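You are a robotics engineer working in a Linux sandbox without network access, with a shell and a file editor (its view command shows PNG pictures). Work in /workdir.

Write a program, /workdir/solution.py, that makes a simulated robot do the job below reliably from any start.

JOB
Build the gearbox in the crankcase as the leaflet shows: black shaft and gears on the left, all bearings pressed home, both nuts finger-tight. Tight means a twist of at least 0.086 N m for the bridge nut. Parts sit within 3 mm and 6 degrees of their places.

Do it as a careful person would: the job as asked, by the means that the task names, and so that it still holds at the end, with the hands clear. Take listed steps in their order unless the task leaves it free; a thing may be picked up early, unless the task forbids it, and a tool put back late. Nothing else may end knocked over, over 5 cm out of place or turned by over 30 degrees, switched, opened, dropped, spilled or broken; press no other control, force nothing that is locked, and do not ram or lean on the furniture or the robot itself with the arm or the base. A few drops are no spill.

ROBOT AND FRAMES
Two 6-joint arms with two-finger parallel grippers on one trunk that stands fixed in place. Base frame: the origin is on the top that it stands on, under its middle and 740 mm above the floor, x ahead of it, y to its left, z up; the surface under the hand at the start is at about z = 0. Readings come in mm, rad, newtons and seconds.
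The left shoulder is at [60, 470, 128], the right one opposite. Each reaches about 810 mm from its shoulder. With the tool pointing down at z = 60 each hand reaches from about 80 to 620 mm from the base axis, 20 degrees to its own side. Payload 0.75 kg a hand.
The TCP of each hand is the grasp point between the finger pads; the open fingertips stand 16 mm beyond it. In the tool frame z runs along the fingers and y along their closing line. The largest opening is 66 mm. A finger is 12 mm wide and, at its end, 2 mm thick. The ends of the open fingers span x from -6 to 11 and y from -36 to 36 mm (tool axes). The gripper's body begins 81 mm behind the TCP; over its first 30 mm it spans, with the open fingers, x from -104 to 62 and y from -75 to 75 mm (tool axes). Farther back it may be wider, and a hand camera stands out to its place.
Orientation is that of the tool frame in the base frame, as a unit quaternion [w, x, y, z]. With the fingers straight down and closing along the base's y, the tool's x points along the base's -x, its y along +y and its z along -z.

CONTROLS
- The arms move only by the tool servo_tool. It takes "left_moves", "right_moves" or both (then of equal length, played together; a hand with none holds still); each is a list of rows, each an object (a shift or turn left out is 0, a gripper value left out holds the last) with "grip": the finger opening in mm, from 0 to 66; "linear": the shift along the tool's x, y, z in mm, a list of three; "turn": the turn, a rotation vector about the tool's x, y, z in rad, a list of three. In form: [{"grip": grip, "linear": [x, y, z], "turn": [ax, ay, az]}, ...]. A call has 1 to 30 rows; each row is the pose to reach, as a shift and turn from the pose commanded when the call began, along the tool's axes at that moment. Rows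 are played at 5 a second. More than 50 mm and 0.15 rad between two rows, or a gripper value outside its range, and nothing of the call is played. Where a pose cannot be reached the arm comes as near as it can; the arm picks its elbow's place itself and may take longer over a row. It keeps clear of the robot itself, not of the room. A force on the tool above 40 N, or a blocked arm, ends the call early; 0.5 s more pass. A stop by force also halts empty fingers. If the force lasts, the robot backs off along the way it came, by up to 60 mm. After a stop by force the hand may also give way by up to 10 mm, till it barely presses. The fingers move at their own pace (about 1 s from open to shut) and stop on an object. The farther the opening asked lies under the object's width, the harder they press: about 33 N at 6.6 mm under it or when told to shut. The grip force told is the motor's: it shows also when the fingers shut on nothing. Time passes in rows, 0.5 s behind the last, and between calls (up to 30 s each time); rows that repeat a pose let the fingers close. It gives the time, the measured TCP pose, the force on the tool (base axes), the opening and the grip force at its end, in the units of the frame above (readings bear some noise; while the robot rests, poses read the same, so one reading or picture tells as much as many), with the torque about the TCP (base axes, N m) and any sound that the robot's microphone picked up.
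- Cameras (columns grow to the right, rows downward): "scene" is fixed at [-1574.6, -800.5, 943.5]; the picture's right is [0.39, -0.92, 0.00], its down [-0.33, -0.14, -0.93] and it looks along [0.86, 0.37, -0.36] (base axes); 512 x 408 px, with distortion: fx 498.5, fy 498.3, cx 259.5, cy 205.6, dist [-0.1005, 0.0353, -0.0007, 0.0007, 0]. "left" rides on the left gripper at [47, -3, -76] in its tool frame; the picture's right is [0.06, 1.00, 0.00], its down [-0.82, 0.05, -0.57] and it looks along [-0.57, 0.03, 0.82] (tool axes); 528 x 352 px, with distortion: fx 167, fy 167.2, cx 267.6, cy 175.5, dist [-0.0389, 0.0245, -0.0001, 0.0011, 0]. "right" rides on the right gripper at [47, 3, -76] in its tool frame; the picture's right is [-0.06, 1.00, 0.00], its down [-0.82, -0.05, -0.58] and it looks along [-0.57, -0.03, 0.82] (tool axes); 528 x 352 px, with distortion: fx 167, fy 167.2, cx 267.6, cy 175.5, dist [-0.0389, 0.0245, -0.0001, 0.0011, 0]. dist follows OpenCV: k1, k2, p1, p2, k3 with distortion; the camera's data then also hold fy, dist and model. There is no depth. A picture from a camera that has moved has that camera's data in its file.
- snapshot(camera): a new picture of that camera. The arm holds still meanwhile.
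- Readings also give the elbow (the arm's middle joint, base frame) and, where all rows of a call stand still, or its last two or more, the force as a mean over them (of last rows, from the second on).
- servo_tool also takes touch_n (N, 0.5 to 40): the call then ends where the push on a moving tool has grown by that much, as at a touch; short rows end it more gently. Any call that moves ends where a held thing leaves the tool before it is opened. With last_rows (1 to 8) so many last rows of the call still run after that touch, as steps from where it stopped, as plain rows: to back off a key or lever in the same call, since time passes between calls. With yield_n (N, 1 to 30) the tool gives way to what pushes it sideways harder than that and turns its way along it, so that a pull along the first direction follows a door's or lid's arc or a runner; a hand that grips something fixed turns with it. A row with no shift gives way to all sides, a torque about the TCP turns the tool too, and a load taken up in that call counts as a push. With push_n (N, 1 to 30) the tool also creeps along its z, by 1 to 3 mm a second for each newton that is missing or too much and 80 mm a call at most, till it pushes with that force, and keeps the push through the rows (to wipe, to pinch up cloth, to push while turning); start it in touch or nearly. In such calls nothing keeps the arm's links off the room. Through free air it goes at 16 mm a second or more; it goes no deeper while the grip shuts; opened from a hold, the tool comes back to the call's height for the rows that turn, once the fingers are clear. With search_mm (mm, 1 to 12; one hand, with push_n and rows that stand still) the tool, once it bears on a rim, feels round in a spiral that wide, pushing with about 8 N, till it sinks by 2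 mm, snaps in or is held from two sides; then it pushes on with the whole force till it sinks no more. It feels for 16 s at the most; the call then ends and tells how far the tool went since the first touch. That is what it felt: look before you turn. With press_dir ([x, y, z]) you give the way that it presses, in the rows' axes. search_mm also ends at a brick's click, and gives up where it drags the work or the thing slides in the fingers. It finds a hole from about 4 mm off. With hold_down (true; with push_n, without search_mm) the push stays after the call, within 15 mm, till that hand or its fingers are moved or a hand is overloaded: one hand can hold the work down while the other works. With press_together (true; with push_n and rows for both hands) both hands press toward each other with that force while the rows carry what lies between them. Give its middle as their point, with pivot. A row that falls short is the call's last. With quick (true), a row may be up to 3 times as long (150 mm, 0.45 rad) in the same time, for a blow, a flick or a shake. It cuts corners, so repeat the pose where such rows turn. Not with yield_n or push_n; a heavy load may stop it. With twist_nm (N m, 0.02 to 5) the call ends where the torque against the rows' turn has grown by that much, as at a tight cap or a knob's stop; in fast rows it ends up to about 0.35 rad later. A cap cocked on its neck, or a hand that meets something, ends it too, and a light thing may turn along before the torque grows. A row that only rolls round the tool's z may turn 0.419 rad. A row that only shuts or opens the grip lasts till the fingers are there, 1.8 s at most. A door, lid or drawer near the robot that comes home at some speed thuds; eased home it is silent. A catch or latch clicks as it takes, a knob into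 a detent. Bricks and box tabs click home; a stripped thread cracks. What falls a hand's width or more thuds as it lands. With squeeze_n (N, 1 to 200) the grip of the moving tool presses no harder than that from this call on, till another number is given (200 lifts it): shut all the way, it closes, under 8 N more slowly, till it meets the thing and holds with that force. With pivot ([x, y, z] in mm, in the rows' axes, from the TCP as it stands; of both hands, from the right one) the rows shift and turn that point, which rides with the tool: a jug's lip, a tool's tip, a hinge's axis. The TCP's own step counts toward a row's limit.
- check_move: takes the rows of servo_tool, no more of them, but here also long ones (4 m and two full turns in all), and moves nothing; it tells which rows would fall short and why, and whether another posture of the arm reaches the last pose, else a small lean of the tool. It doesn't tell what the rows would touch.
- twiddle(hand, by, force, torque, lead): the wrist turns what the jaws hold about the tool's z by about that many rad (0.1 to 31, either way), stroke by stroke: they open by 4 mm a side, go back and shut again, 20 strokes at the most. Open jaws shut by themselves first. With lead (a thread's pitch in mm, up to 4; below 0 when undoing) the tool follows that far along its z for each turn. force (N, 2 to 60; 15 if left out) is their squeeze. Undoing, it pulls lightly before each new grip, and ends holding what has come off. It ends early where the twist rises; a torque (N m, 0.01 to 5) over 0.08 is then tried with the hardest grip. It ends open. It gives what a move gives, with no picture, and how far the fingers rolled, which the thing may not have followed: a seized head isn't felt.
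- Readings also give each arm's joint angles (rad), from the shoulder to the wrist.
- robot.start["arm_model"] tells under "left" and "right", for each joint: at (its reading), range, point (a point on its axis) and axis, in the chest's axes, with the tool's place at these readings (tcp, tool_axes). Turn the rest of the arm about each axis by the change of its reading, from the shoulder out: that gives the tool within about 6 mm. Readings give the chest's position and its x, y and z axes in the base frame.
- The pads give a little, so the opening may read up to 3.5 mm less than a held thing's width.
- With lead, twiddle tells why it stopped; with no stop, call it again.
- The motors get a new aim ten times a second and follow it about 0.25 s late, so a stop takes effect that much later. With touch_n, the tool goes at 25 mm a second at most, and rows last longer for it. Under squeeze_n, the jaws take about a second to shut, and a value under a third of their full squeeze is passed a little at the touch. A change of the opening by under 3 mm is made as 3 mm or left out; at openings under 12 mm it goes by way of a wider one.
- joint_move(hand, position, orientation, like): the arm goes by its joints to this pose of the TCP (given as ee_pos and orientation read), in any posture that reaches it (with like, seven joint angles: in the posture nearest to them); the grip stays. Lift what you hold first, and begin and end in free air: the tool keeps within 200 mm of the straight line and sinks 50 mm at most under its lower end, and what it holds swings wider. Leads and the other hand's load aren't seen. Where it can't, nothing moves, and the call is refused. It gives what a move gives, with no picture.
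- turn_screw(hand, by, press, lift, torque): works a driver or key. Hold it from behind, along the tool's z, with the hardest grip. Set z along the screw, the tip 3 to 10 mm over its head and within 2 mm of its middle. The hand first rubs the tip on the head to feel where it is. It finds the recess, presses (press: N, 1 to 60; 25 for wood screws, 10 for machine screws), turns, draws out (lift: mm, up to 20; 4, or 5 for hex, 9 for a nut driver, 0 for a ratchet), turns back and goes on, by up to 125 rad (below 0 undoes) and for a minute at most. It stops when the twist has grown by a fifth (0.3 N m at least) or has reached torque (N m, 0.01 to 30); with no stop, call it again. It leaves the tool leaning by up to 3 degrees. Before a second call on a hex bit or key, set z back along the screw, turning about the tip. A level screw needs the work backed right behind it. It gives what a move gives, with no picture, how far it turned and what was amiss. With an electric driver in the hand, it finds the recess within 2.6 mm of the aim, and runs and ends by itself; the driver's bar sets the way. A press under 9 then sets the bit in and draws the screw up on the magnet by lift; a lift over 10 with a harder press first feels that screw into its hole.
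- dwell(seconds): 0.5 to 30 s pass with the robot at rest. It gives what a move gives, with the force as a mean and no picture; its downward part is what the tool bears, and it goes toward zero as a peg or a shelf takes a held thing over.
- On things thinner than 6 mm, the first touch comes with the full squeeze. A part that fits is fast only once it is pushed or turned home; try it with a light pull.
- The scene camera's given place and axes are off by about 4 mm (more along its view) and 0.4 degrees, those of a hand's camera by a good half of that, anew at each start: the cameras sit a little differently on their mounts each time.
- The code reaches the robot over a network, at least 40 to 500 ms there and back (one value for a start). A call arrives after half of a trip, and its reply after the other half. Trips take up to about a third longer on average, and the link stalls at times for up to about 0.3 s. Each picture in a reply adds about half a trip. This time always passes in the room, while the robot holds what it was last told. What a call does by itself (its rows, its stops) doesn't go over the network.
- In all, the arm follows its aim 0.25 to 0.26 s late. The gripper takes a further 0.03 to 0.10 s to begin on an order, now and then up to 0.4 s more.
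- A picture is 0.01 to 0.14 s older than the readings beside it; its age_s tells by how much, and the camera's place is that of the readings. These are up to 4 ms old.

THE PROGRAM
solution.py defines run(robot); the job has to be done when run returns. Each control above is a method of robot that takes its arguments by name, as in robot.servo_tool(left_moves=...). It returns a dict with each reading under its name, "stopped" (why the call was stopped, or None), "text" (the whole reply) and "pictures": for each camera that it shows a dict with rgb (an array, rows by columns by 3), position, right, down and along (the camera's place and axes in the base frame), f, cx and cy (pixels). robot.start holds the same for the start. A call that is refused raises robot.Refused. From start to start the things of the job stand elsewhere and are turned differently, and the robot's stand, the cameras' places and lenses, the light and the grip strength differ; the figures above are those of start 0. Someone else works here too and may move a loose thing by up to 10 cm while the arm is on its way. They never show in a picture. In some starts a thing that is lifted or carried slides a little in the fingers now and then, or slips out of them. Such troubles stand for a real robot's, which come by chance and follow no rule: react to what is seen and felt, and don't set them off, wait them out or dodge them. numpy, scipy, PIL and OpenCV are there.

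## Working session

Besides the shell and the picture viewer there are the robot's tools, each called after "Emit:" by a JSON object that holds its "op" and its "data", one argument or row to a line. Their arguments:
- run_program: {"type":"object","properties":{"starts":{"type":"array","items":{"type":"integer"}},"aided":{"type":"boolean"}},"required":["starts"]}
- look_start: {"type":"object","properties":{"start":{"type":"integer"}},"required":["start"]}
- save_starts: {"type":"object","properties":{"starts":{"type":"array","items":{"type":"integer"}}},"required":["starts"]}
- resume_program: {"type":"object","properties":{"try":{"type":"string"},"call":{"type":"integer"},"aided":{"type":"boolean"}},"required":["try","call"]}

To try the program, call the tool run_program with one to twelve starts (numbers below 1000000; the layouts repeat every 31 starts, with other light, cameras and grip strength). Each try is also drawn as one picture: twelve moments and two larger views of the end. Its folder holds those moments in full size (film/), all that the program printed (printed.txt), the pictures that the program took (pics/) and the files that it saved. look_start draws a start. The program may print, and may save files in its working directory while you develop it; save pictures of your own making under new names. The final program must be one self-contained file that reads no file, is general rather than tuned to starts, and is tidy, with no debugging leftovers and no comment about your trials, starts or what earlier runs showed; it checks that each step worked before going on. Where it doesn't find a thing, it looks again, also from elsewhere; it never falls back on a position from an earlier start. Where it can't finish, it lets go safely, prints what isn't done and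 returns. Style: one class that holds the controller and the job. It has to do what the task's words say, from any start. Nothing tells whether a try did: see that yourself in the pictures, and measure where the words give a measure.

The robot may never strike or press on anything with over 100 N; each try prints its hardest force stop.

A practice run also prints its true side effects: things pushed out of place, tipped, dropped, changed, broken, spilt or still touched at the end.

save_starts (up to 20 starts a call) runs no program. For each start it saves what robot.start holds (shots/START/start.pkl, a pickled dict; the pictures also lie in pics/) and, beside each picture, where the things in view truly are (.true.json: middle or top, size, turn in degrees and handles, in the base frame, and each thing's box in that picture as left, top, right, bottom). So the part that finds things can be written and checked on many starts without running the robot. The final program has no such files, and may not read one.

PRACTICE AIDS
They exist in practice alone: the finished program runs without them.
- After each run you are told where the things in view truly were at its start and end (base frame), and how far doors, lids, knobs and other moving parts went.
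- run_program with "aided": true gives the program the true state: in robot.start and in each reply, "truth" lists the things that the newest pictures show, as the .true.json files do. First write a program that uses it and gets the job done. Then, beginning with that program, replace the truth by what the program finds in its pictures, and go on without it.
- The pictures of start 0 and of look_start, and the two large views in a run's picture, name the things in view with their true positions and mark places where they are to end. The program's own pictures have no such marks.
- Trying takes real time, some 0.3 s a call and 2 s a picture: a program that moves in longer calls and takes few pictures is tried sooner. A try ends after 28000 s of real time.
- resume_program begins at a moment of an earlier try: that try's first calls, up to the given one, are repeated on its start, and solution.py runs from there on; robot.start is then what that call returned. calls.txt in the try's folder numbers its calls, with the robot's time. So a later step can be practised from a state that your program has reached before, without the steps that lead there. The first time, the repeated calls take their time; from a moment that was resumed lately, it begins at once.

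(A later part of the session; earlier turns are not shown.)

```bash
cd /workdir && wc -l src/*.py && cat src/10_head.py src/20_geometry.py src/22_parts.py src/25_solids.py
```

```text
   89 src/10_head.py
  163 src/20_geometry.py
   96 src/22_parts.py
  122 src/25_solids.py
  464 src/30_vision.py
  124 src/40_motion.py
   79 src/45_routes.py
  111 src/50_survey.py
  108 src/52_finding.py
   99 src/55_planning.py
  135 src/60_handling.py
  145 src/65_fitting.py
   62 src/70_job.py
 1797 total
"""Builds the gearbox of the leaflet with two soft arms and their hand cameras.

The arms first calibrate themselves on the crankcase's bolt holes and on the parts that lie on the
bench. Each part is then found, picked up, measured in the fingers, brought to its place and checked.
Lengths are in mm; a pose is a 4 x 4 matrix in the base frame.
"""
from itertools import islice
from types import SimpleNamespace as Record

import cv2
import numpy as np
from scipy import ndimage
from scipy.spatial import ConvexHull
from scipy.spatial.transform import Rotation

X, Y, Z = np.eye(3)
DOWN = np.diag([-1.0, 1.0, -1.0])

# The robot.
JOINTS = [0, 1, 3, 4, 5, 6]
DEAD_BAND = np.array([2.2, 11.0, 5.5, 1.0, 1.3, 1.3]) / 1000
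STILL = np.array([.5, .7, .7, 1.3, 1.3, 3.0]) / 1000
REVERSAL = .003
STIFFNESS = np.array([43, 265, 227, 78, 37, 10.4]) * 1000
CALIBRATION_SPREAD = np.array([6, 6, 4, .008, .008] + [.05] * 6 + [2.5] * 3 + [.005] * 3)
CONTACT, BEARING, LAG = 8.0, 5.0, 2.0
WRIST, REACH = 200.0, 575.0
TIP, PAD_X = 16.0, 3.0
OPEN = 66.0
FINGER = np.array([(x, y, z) for z, xs, ys in ((16, (-3, 9), (0, 2.5)), (0, (-9, 13), (1.5, 8)),
                                               (-47, (-27, 27), (7, 26)), (-75, (-21, 21), (7, 26)))
                   for x in xs for y in ys], float)
BODY = np.array([(x, y, -92, 19) for x in (-19, 4) for y in (-60, -40, -20, 0, 20, 40, 60)]
                + [(-60, 0, -118, 27), (-91, 0, -118, 27), (52, 0, -84, 15)]
                + [(0, 0, z, 44) for z in (-135, -168, -200)], float)
MARGIN, HOVER = 18.0, 35.0
PROBES = [(0, 0), (0, 0), (1, 0), (-1, 0), (0, 1), (0, -1), (2, 0), (-2, 0), (1.2, 1.2), (-1.2, -1.2), (1.2, -1.2), (-1.2, 1.2)]
ROUTE_HEIGHTS = (75, 150, 190)
RELAY_LEANS, SIDE_LEANS = (.1, .3, .5, .7, -.15, -.35), (.85, 1.0, 1.3, 1.6, 1.9, -.8, -1.3, -1.6, -1.9)
TWISTS = [.09 * count * way for count in range(1, 7) for way in (1, -1)]
SPLINES = np.array([14.5, 13.2, 12, 10.8])
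ATTEMPTS = 8
MAP_STEP = 2.0

# Stands of the left hand for the survey, at the crankcase and over the bench: x, y, yaw, lean and roll.
CASE_STANDS = [(20, 50, -.4, .1, 0), (40, 30, -1.6, 0, -.15), (-10, 20, .5, .25, .1), (10, 0, 1.6, 0, .15),
               (50, 70, -.9, .35, -.1), (0, 40, 2.4, .1, -.1)]
BENCH_STANDS = [(200, 130, -2.9, .1, 0), (190, 260, -2.6, .1, .1), (290, 280, -.9, -.1, 0), (390, 260, .5, .1, -.1),
                (420, 330, -.4, .2, .1), (400, 420, 1.5, 0, -.1), (440, 520, .2, .15, 0), (320, 440, 2.4, .15, .1),
                (250, 590, 2.3, .1, 0), (300, 400, -1.7, .1, -.1), (220, 310, 2.8, .1, 0),
                (130, 270, 2.9, .1, 0), (120, 170, -2.3, .1, -.1)]
DEBUG = []

# How far a part may be from where it is thought to be: shifts and turns.
FLAT, ASKEW, SAME = (3, 3, .1, .002, .002, .1), (3, 3, 3, .1, .1, .1), (.2, .2, .1, .002, .002, .003)
IN_HAND, SHAFT_IN_HAND = (.5, .25, .5, .01, .05, .01), (.5, .25, .5, .01, .013, .01)
ON_AXIS, COCKED = (.3, .3, 2, .02, .02, .1), (.6, .6, 2, .04, .04, .1)

# The crankcase in its own frame: the origin is on the bench, midway between the two seats.
BOLT_HOLES = np.array([[-57.44, 82.94], [-59.05, -10.28], [-45.32, -98.83], [45.74, -98.47], [64.94, -12.23],
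                       [148.95, -2.72], [134.92, 80.09], [81.12, 96.39], [26.31, 103.8]])
CASE_WALL = np.array([(-59, 80), (-59, -75), (-48, -97), (-30, -104), (32, -104), (50, -96), (60, -75), (60, -14), (100, -23),
                      (130, -17), (150, -2), (160, 32), (150, 60), (135, 80), (135, 109), (80, 109), (81, 80), (66, 72),
                      (50, 95), (26, 104), (-30, 104), (-48, 96)])
CASE_AHEAD = 280.0
RIM_Z, FLOOR_Z = 45.4, 22.0
SEAT_X, SEAT_Y, SEAT_Z = .25, 20.58, 38.5
STUD_Y, STUD_Z, PILLAR_Z = 82.3, 124.0, 100.0
BOARD_HOLE, BOARD_FOOT = 35.0, 7.5
PITCH, TORQUE, STROKE = 1.25, .13, 5.0

# The far side of the bench, where the leaflet stands and leans back.
FAR_BENCH = np.stack(np.meshgrid(np.arange(440, 720, 10), np.arange(-715, 720, 10), [0.0], indexing="ij"), -1)[:, :, 0]
LEAFLET_LEAN = .38

# Colours against the bench: log brightness, log red over green, log blue over green.
HOLE, SHADE = (-.7, .03, .03), (-.1, 0, 0)
STEEL, WHITE, BLACK = (.3, .12, .13), (.6, .12, .13), (-.7, .1, .1)
RED, YELLOW, BLUE = (-.1, .8, .1), (.25, .3, -.62), (0, -.22, .52)
STEEL_TEETH, BLACK_TEETH = (-.12, .07, .06), (-.55, .05, .05)
BENCH_TINT, DARK_TINT = ((-.6, -.06, -.06), (.4, .06, .06)), ((-9, -9, -9), (-.45, 9, 9))
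STEEL_TINT, WOOD_TINT = ((-.5, .05, -.02), (9, .4, .4)), ((-.4, .25, -9), (9, 9, -.08))
PALE_TINT, BRASS_TINT = ((-.6, .06, -9), (9, 9, 9)), ((-.8, .05, -9), (9, 9, .03))
ANY_TINT = (-9, 9)
COLOUR_WEIGHT, EDGE_AXES = np.float32([1, 2, 2]), np.float32([(.33, .33, .33), (3, -3, 0), (0, -3, 3)]).T
< truncated lines 159-247 >
...]).max() < .005 and np.abs(error[3:]).max() < 2e-5:
            return angles
        step = np.linalg.lstsq(twists(axes, points, tool[:3, 3]), error, rcond=None)[0]
        angles += step / max(1, np.abs(step).max() / .5)
    return None


def mounting(arm):
    """Where the arm's foot truly stands, against where it is said to."""
    tilt = turn(np.r_[arm.calibration[3:5], 0])
    return pose(arm.calibration[:3] + arm.shoulder - tilt @ arm.shoulder, tilt)


def true_tool(arm, angles):
    return mounting(arm) @ chain(arm, angles + arm.calibration[5:11])[0]


def true_mount(arm):
    return arm.mount @ pose(arm.calibration[11:14], turn(arm.calibration[14:]))


def true_camera(arm, angles):
    """The hand camera's pose, and how it moves with each figure of the calibration."""
    foot = mounting(arm)
    tool, axes, points = chain(arm, angles + arm.calibration[5:11])
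    camera = foot @ tool @ true_mount(arm)
    slopes = np.zeros((6, len(arm.calibration)))
    slopes[:3, :3] = np.eye(3)
    slopes[:, 3:5] = twists(np.eye(3)[:2], carry(foot, arm.shoulder), camera[:3, 3])
    slopes[:, 5:11] = twists(axes @ foot[:3, :3].T, carry(foot, points), camera[:3, 3])
    slopes[:3, 11:14] = slopes[3:, 14:] = camera[:3, :3]
    return camera, slopes


def joint_angles(arm, goal, stretch=0.0):
    """The readings at which the tool truly has this pose, or None where it is out of the arm's easy reach."""
    goal = invert(mounting(arm)) @ goal
    wrist = carry(goal, -WRIST * Z) - arm.shoulder
    if np.linalg.norm(wrist) > REACH + stretch:
        return None
    seed = np.array([np.arctan2(wrist[1], wrist[0]) * arm.axes[0, 2], .2, 1.3, 0, 1.6, 0])
    tool, axes, _ = chain(arm, seed)
    seed[5] = np.arctan2(np.cross(tool[:3, 1], goal[:3, 1]) @ axes[5], tool[:3, 1] @ goal[:3, 1])
    angles = solve_chain(arm, goal, seed)
    if angles is None:
        return None
    angles -= arm.calibration[5:11]
    room = np.minimum(angles - arm.limits[:, 0], arm.limits[:, 1] - angles)
    return angles if room.min() > .14 - stretch / 150 else None


def rows_between(arm, start, goal, stride):
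    """How many rows a move between two sets of joint angles needs."""
    tools = [chain(arm, angles)[0] for angles in np.linspace(start, goal, 5)]
    steps = np.array([difference(after, before) for before, after in zip(tools, tools[1:])]) * 4
    return 1 + int(max(np.linalg.norm(steps[:, :3], axis=1).max() / stride,
                       np.linalg.norm(steps[:, 3:], axis=1).max() / .135))


def strain(arm, angles):
    """Grows as the arm stretches and its wrist twists, where it moves less exactly."""
    wrist = chain(arm, angles)[2][4] - arm.shoulder
    return (max(0, np.linalg.norm(wrist) - 440) / 90) ** 2 + .08 * angles[5] ** 2 + .3 * angles[3] ** 2


def heading(frame):
    return np.arctan2(frame[1, 0], frame[0, 0])


def tilt_of(frame):
    return np.arccos(min(1, frame[2, 2]))


def lies(frame):
    return frame[2, 2] < .7


def opening(kind):
    return min(OPEN, kind.width + 12)


def loop(corners, step):
    """Points at even steps round an anticlockwise polygon, and their outward normals."""
    corners = np.r_[corners, corners[:1]]
    along = np.r_[0, np.cumsum(np.linalg.norm(np.diff(corners, axis=0), axis=1))]
    marks = np.linspace(0, along[-1], int(along[-1] / step), endpoint=False) + step / 2
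    before, after = (np.array([np.interp(marks + lead, along, axis) for axis in corners.T]).T for lead in (-.2, .2))
    return np.c_[(before + after) / 2, np.cross(unit(after - before), Z)]


def bridge_face():
    rims = np.vstack([circle(48) * radius + X * side * x for x, radius in ((SEAT_Y, 20.7), (STUD_Y, 11)) for side in (1, -1)])
    holes = [circle(48) * radius + X * side * x for x, radius in ((SEAT_Y, 14), (STUD_Y, 4.1)) for side in (1, -1)]
    return np.vstack([loop(rims[ConvexHull(rims[:, :2]).vertices], 5)] + [loop(hole[::-1], 2.5) for hole in holes])


def sprocket_face():
    angles = np.arange(260) * 2 * np.pi / 260
    return loop(circle(260) * (30 - 7.3 * np.abs(np.sin(6.5 * angles)))[:, None] - 4 * Z, 2.3)


def kind_of(profile, width, depth, count=1, length=0.0, bands=None, rings=(), tint=ANY_TINT, bore=0.0, face=None, wall=0.0,
            pad=PAD_X, sure=.9):
    """profile: (radius, depth under the top) at the end of each section; length draws it out sideways.
    width, depth and pad: where the fingertips grip it. bands: the top face's colours out to each radius.
    rings: the colour axis and radii of its clearest bands. tint: the range of its colours.
    face: a plate's outline, and wall: its thickness. sure: the score from which a silhouette is taken for it."""
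    return Record(profile=profile, radius=max(profile)[0], height=profile[-1][1], width=width, depth=depth, count=count,
                  length=length, bands=bands, rings=rings, tint=tint, bore=bore, face=face, wall=wall, pad=pad, sure=sure)


def bearing(radius, height, depth, seal, axis, inner, outer):
    return kind_of([(radius, height)], 2 * radius, depth, 2, rings=[(axis, inner, outer)],
                   bands=[(5.8, HOLE), (inner, STEEL), (outer, seal), (radius, STEEL)])


def gear(radius, body, paint, axis, inner, outer):
    bands = [(8.6, HOLE), (inner, body), (outer, paint), (radius, BLACK_TEETH if body == BLACK else STEEL_TEETH)]
    return kind_of([(radius, 12)], 2 * radius, 8, bands=bands, rings=[(axis, inner, outer)] + [(axis, 8.6, outer)] * (paint == WHITE))


PARTS = {
    "large bearing": bearing(16, 10, 5.5, BLACK, DARK, 9.6, 13.23),
    "small bearing": bearing(14, 8, 4.5, RED, REDNESS, 8.19, 12.5),
    "white gear": gear(30.5, STEEL, WHITE, LIGHT, 21.6, 26.18),
    "red silver gear": gear(27, STEEL, RED, REDNESS, 18.11, 22.68),
    "red black gear": gear(17.3, BLACK, RED, REDNESS, 10.25, 13.43),
    "yellow silver gear": gear(24.5, STEEL, YELLOW, YELLOWNESS, 15.56, 19.78),
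    "yellow black gear": gear(20, BLACK, YELLOW, YELLOWNESS, 10.89, 15.75),
    "blue silver gear": gear(21.7, STEEL, BLUE, BLUENESS, 13.08, 17.04),
    "blue black gear": gear(22.5, BLACK, BLUE, BLUENESS, 13.32, 18.45),
    "spacer": kind_of([(11.3, .6), (12, 7.4), (11.3, 8)], 24, 5, 2, bore=8.7, tint=BRASS_TINT),
    "sprocket": kind_of([(10, 4), (29.8, 12)], 59, 9, face=sprocket_face(), wall=6, tint=BRASS_TINT, pad=1),
    "nut": kind_of([(6.3, .7), (6.8, 8.2), (8.3, 10)], 13.5, 5, 2, bore=4.2, tint=DARK_TINT, pad=0, sure=1.1),
    "bridge": kind_of([(20.5, 10)], 41, 7, length=145, tint=STEEL_TINT, face=bridge_face()),
    "board": kind_of([(22, 16)], 44, 0, length=84, tint=WOOD_TINT, wall=16,
                     face=loop(np.array([(60, 22, 0), (-60, 22, 0), (-60, -22, 0), (60, -22, 0)]), 4)),
    "main shaft": kind_of([(4.7, .9), (5.9, 15), (7.4, 16), (8.3, 60), (13.4, 71.3), (10.5, 74.5), (5.8, 83)], 17, 38,
                          tint=DARK_TINT),
    "output shaft": kind_of([(3.8, 2), (5.8, 28.7), (7.5, 29.8), (8.45, 85.5), (10.5, 88.5), (6, 97)], 17, 46,
                            tint=PALE_TINT),
}
RINGED = [name for name in PARTS if PARTS[name].rings]
SHAPED = ["board", "bridge", "sprocket", "main shaft", "output shaft", "spacer", "nut"]


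def step_of(name, y, top, mouth, over=0.0, floor=None, depth=None, release=.5, slack=LAG, mesh=-9.0, stuck=5.0,
            leans=(0, .15, .3, .45), upright=4, relay=7, probe=1.3):
    """y and top: the part's place in the crankcase. mouth: the height at which its foot meets what takes it.
    over: what it has to be carried over. floor: what the fingertips stay over. depth: how deep they grip it.
    release and slack: how far over its place it is let go. mesh: from this height down, teeth may stop it.
    leans: the tool's; upright and relay: the costs of leaning and of setting it down on the way."""
    kind = PARTS[name]
    return Record(name=name, place=pose((SEAT_X, y, top), turn(Z * np.pi / 2)), entry=mouth + kind.height - top,
                  rise=max(mouth + 6, over) + kind.height + 12 - top, floor=floor, depth=depth or kind.depth,
                  release=release, slack=slack, stuck=stuck, begun=False, probe=probe, mesh=mesh, leans=leans, upright=upright, relay=relay)


def leaflet_steps():
    """The steps of the leaflet, in its order."""
    ends = {-SEAT_Y: 128.5, SEAT_Y: 114.5}
    gears = [("white gear", -SEAT_Y, 55)] + [(f"{colour} {body} gear", y, top)
                                             for colour, top in (("red", 67), ("yellow", 79), ("blue", 91))
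                                             for body, y in (("silver", -SEAT_Y), ("black", SEAT_Y))]
    pressed = {"depth": 3.7, "leans": (0, .1, .2, .3), "upright": 30, "probe": .65}
    return ([step_of("large bearing", y, 40, SEAT_Z, floor=SEAT_Z, slack=1.3, stuck=3.8, **pressed) for y in ends]
            + [step_of(name, y, ends[y], 40, 50, leans=(0, .15, .3, .45, .6, .75, .9, 1.0), upright=1, relay=20, slack=3.5,
                       probe=1.7)
               for name, y in zip(("output shaft", "main shaft"), ends)]
            + [step_of(name, y, top, 99.5, ends[y], mesh=14) for name, y, top in gears]
            + [step_of("spacer", y, 99, 99.5, ends[y]) for y in ends]
            + [step_of("bridge", 0, 110, STUD_Z, max(ends.values()))]
            + [step_of("small bearing", y, 112, ends[y], floor=110, slack=4, stuck=7.5, **pressed) for y in ends]
            + [step_of("nut", y, 120, STUD_Z, release=8.5, slack=2.5, stuck=11, leans=(0,)) for y in (-STUD_Y, STUD_Y)]
            + [step_of("sprocket", -SEAT_Y, 124, ends[-SEAT_Y], leans=(0,), probe=.8)])


def thing_of(name, frame, floor=None, rise=HOVER):
    """A part where it lies; floor is what the fingertips stay over, rise how far it has to be lifted."""
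    return Record(name=name, frame=frame, floor=floor, rise=rise)


def solid(frame, radius, height, length=0.0, width=0.0):
    """A body under the frame's origin: an upright cylinder, drawn out along x by length and along y by width."""
    return np.r_[invert(frame @ pose(-Z * height / 2))[:3].ravel(), length / 2, width / 2, height / 2, radius]


def sections(kind):
    """(radius, top, bottom) of each section of a part, as depths under its top."""
    return [(radius, top, bottom) for (_, top), (radius, bottom) in zip([(0, 0)] + kind.profile, kind.profile)]


def solids_of(kind, frame):
    return [solid(frame @ pose(-Z * top), radius, bottom - top, kind.length) for radius, top, bottom in sections(kind)]


def case_solids(case):
    """The crankcase's wall, its floor, and what stands on them."""
    posts = [(x, y, RIM_Z, 7) for x, y in BOLT_HOLES] + [(107, 30, FLOOR_Z, 50), (107, 30, SEAT_Z, 29)]
    for side in (1, -1):
        posts += [(0, side * SEAT_Y, SEAT_Z - 3, 20), (0, side * STUD_Y, PILLAR_Z, 10), (0, side * STUD_Y, STUD_Z, 4)]
    found = [solid(case @ pose((x, y, top)), radius, top) for x, y, top, radius in posts]
    found += [solid(case @ pose((x, y, FLOOR_Z)), 2, FLOOR_Z, *size) for x, y, *size in ((0, 0, 132, 224), (107, 88, 55, 42))]
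    for start, end in zip(CASE_WALL, np.roll(CASE_WALL, 1, 0)):
        frame = pose((*(start + end) / 2, RIM_Z), turn(Z * np.arctan2(*(end - start)[::-1])))
        found.append(solid(case @ frame, 3.5, RIM_Z, np.linalg.norm(end - start)))
    return found


def gaps_from(points, solids):
    """For each solid, the points' distances from it."""
    frames = solids[:, :12].reshape(-1, 3, 4)
    over = np.abs(frames[..., :3] @ points.reshape(-1, 3).T + frames[..., 3:]) - solids[:, 12:15, None]
    aside, above = np.hypot(*np.maximum(over[:, :2], 0).transpose(1, 0, 2)) - solids[:, 15:], over[:, 2]
    gaps = np.hypot(np.maximum(aside, 0), np.maximum(above, 0)) + np.minimum(np.maximum(aside, above), 0)
    return gaps.reshape(len(solids), *points.shape[:-1])


def gaps_to(points, solids):
    """Each point's distance from the nearest solid."""
    return gaps_from(points, np.asarray(solids)).min(0)


def clearance(balls, solids):
    """The least gap between balls (x, y, z, radius) and solids."""
    return (gaps_to(balls[:, :3], solids) - balls[:, 3]).min()


def middle(kind, frame):
    return carry(frame, -Z * kind.height / 2)


def lowest(kind, frame):
    """The height of a part's lowest point."""
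    drop = max(depth * frame[2, 2] + radius * np.hypot(*frame[2, :2]) for radius, *ends in sections(kind) for depth in ends)
    return frame[2, 3] - drop - abs(frame[2, 0]) * kind.length / 2


def resting(kind, point, yaw=0.0, tilt=0.0):
    """The pose of a part whose middle is over the point and whose lowest point is level with it."""
    frame = pose(point, turn(Z * yaw) @ turn(Y * tilt)) @ pose(Z * kind.height / 2)
    return shifted(frame, Z * (point[2] - lowest(kind, frame)))


def side_tilt(kind):
    """The tilt at which a part lies on its side."""
    return min(np.radians(range(75, 106)), key=lambda tilt: middle(kind, resting(kind, 0 * Z, 0, tilt))[2])


def fingers(width):
    """The corners of the two fingers in the tool's frame."""
    one = FINGER + Y * width / 2
    return np.array([one, one * (1, -1, 1)])


def tip_height(tool, width):
    return carry(tool, fingers(width))[..., 2].min()


def grip_pose(kind, frame, yaw, way, floor=None):
    """The tool's pose with the pads on a part's axis, and how far it had to be raised to keep them off the floor."""
    tool = frame @ tool_pose(-Z * way.depth, yaw, way.lean) @ pose((-kind.pad, 0, -TIP))
    lift = (floor or lowest(kind, frame)) + 1.5 - tip_height(tool, kind.width)
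    return shifted(tool, Z * max(lift, -3 if lies(frame) else 0)), max(lift, 0)


def carry_balls(frame, balls):
    return np.c_[carry(frame, balls[:, :3]), balls[:, 3]]


def hand_balls(width):
    """Balls that fill the gripper, in the tool's frame."""
    cuts, balls = FINGER.reshape(-1, 4, 3)[::-1], []
    for z in (15, 10, 4, -4, -14, -28, -44, -62):
        x0, y0, x1, y1 = (np.interp(z, cuts[:, 0, 2], cuts[:, corner, axis]) for corner in (0, 3) for axis in (0, 1))
        radius = (y1 - y0) / 2
        balls += [(x, side * (width + y0 + y1) / 2, z, radius)
                  for x in np.linspace(x0 + radius, x1 - radius, 4) for side in (1, -1)]
    return np.r_[balls, BODY]


def balls_of(kind):
    """Balls that fill a part, in its own frame."""
    balls = []
    for radius, top, bottom in sections(kind):
        size = min(radius, (bottom - top) / 2)
        balls += [(*(point + (x, 0, -depth)), size) for point in circle(12 if size < radius else 1) * (radius - size)
                  for x in np.linspace(-kind.length / 2, kind.length / 2, 1 + int(kind.length / 20))
                  for depth in np.linspace(top + size, bottom - size, 1 + int((bottom - top) / 13))]
    return np.array(balls)


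def arm_balls(arm, angles, hand):
    """The hand's balls and those of the forearm, in the base frame."""
    tool, _, points = chain(arm, angles + arm.calibration[5:11])
    forearm = np.c_[np.linspace(points[2], points[4], 6)[1:-1], np.full(4, 40.0)]
    return carry_balls(mounting(arm), np.r_[carry_balls(tool, hand), forearm])
```

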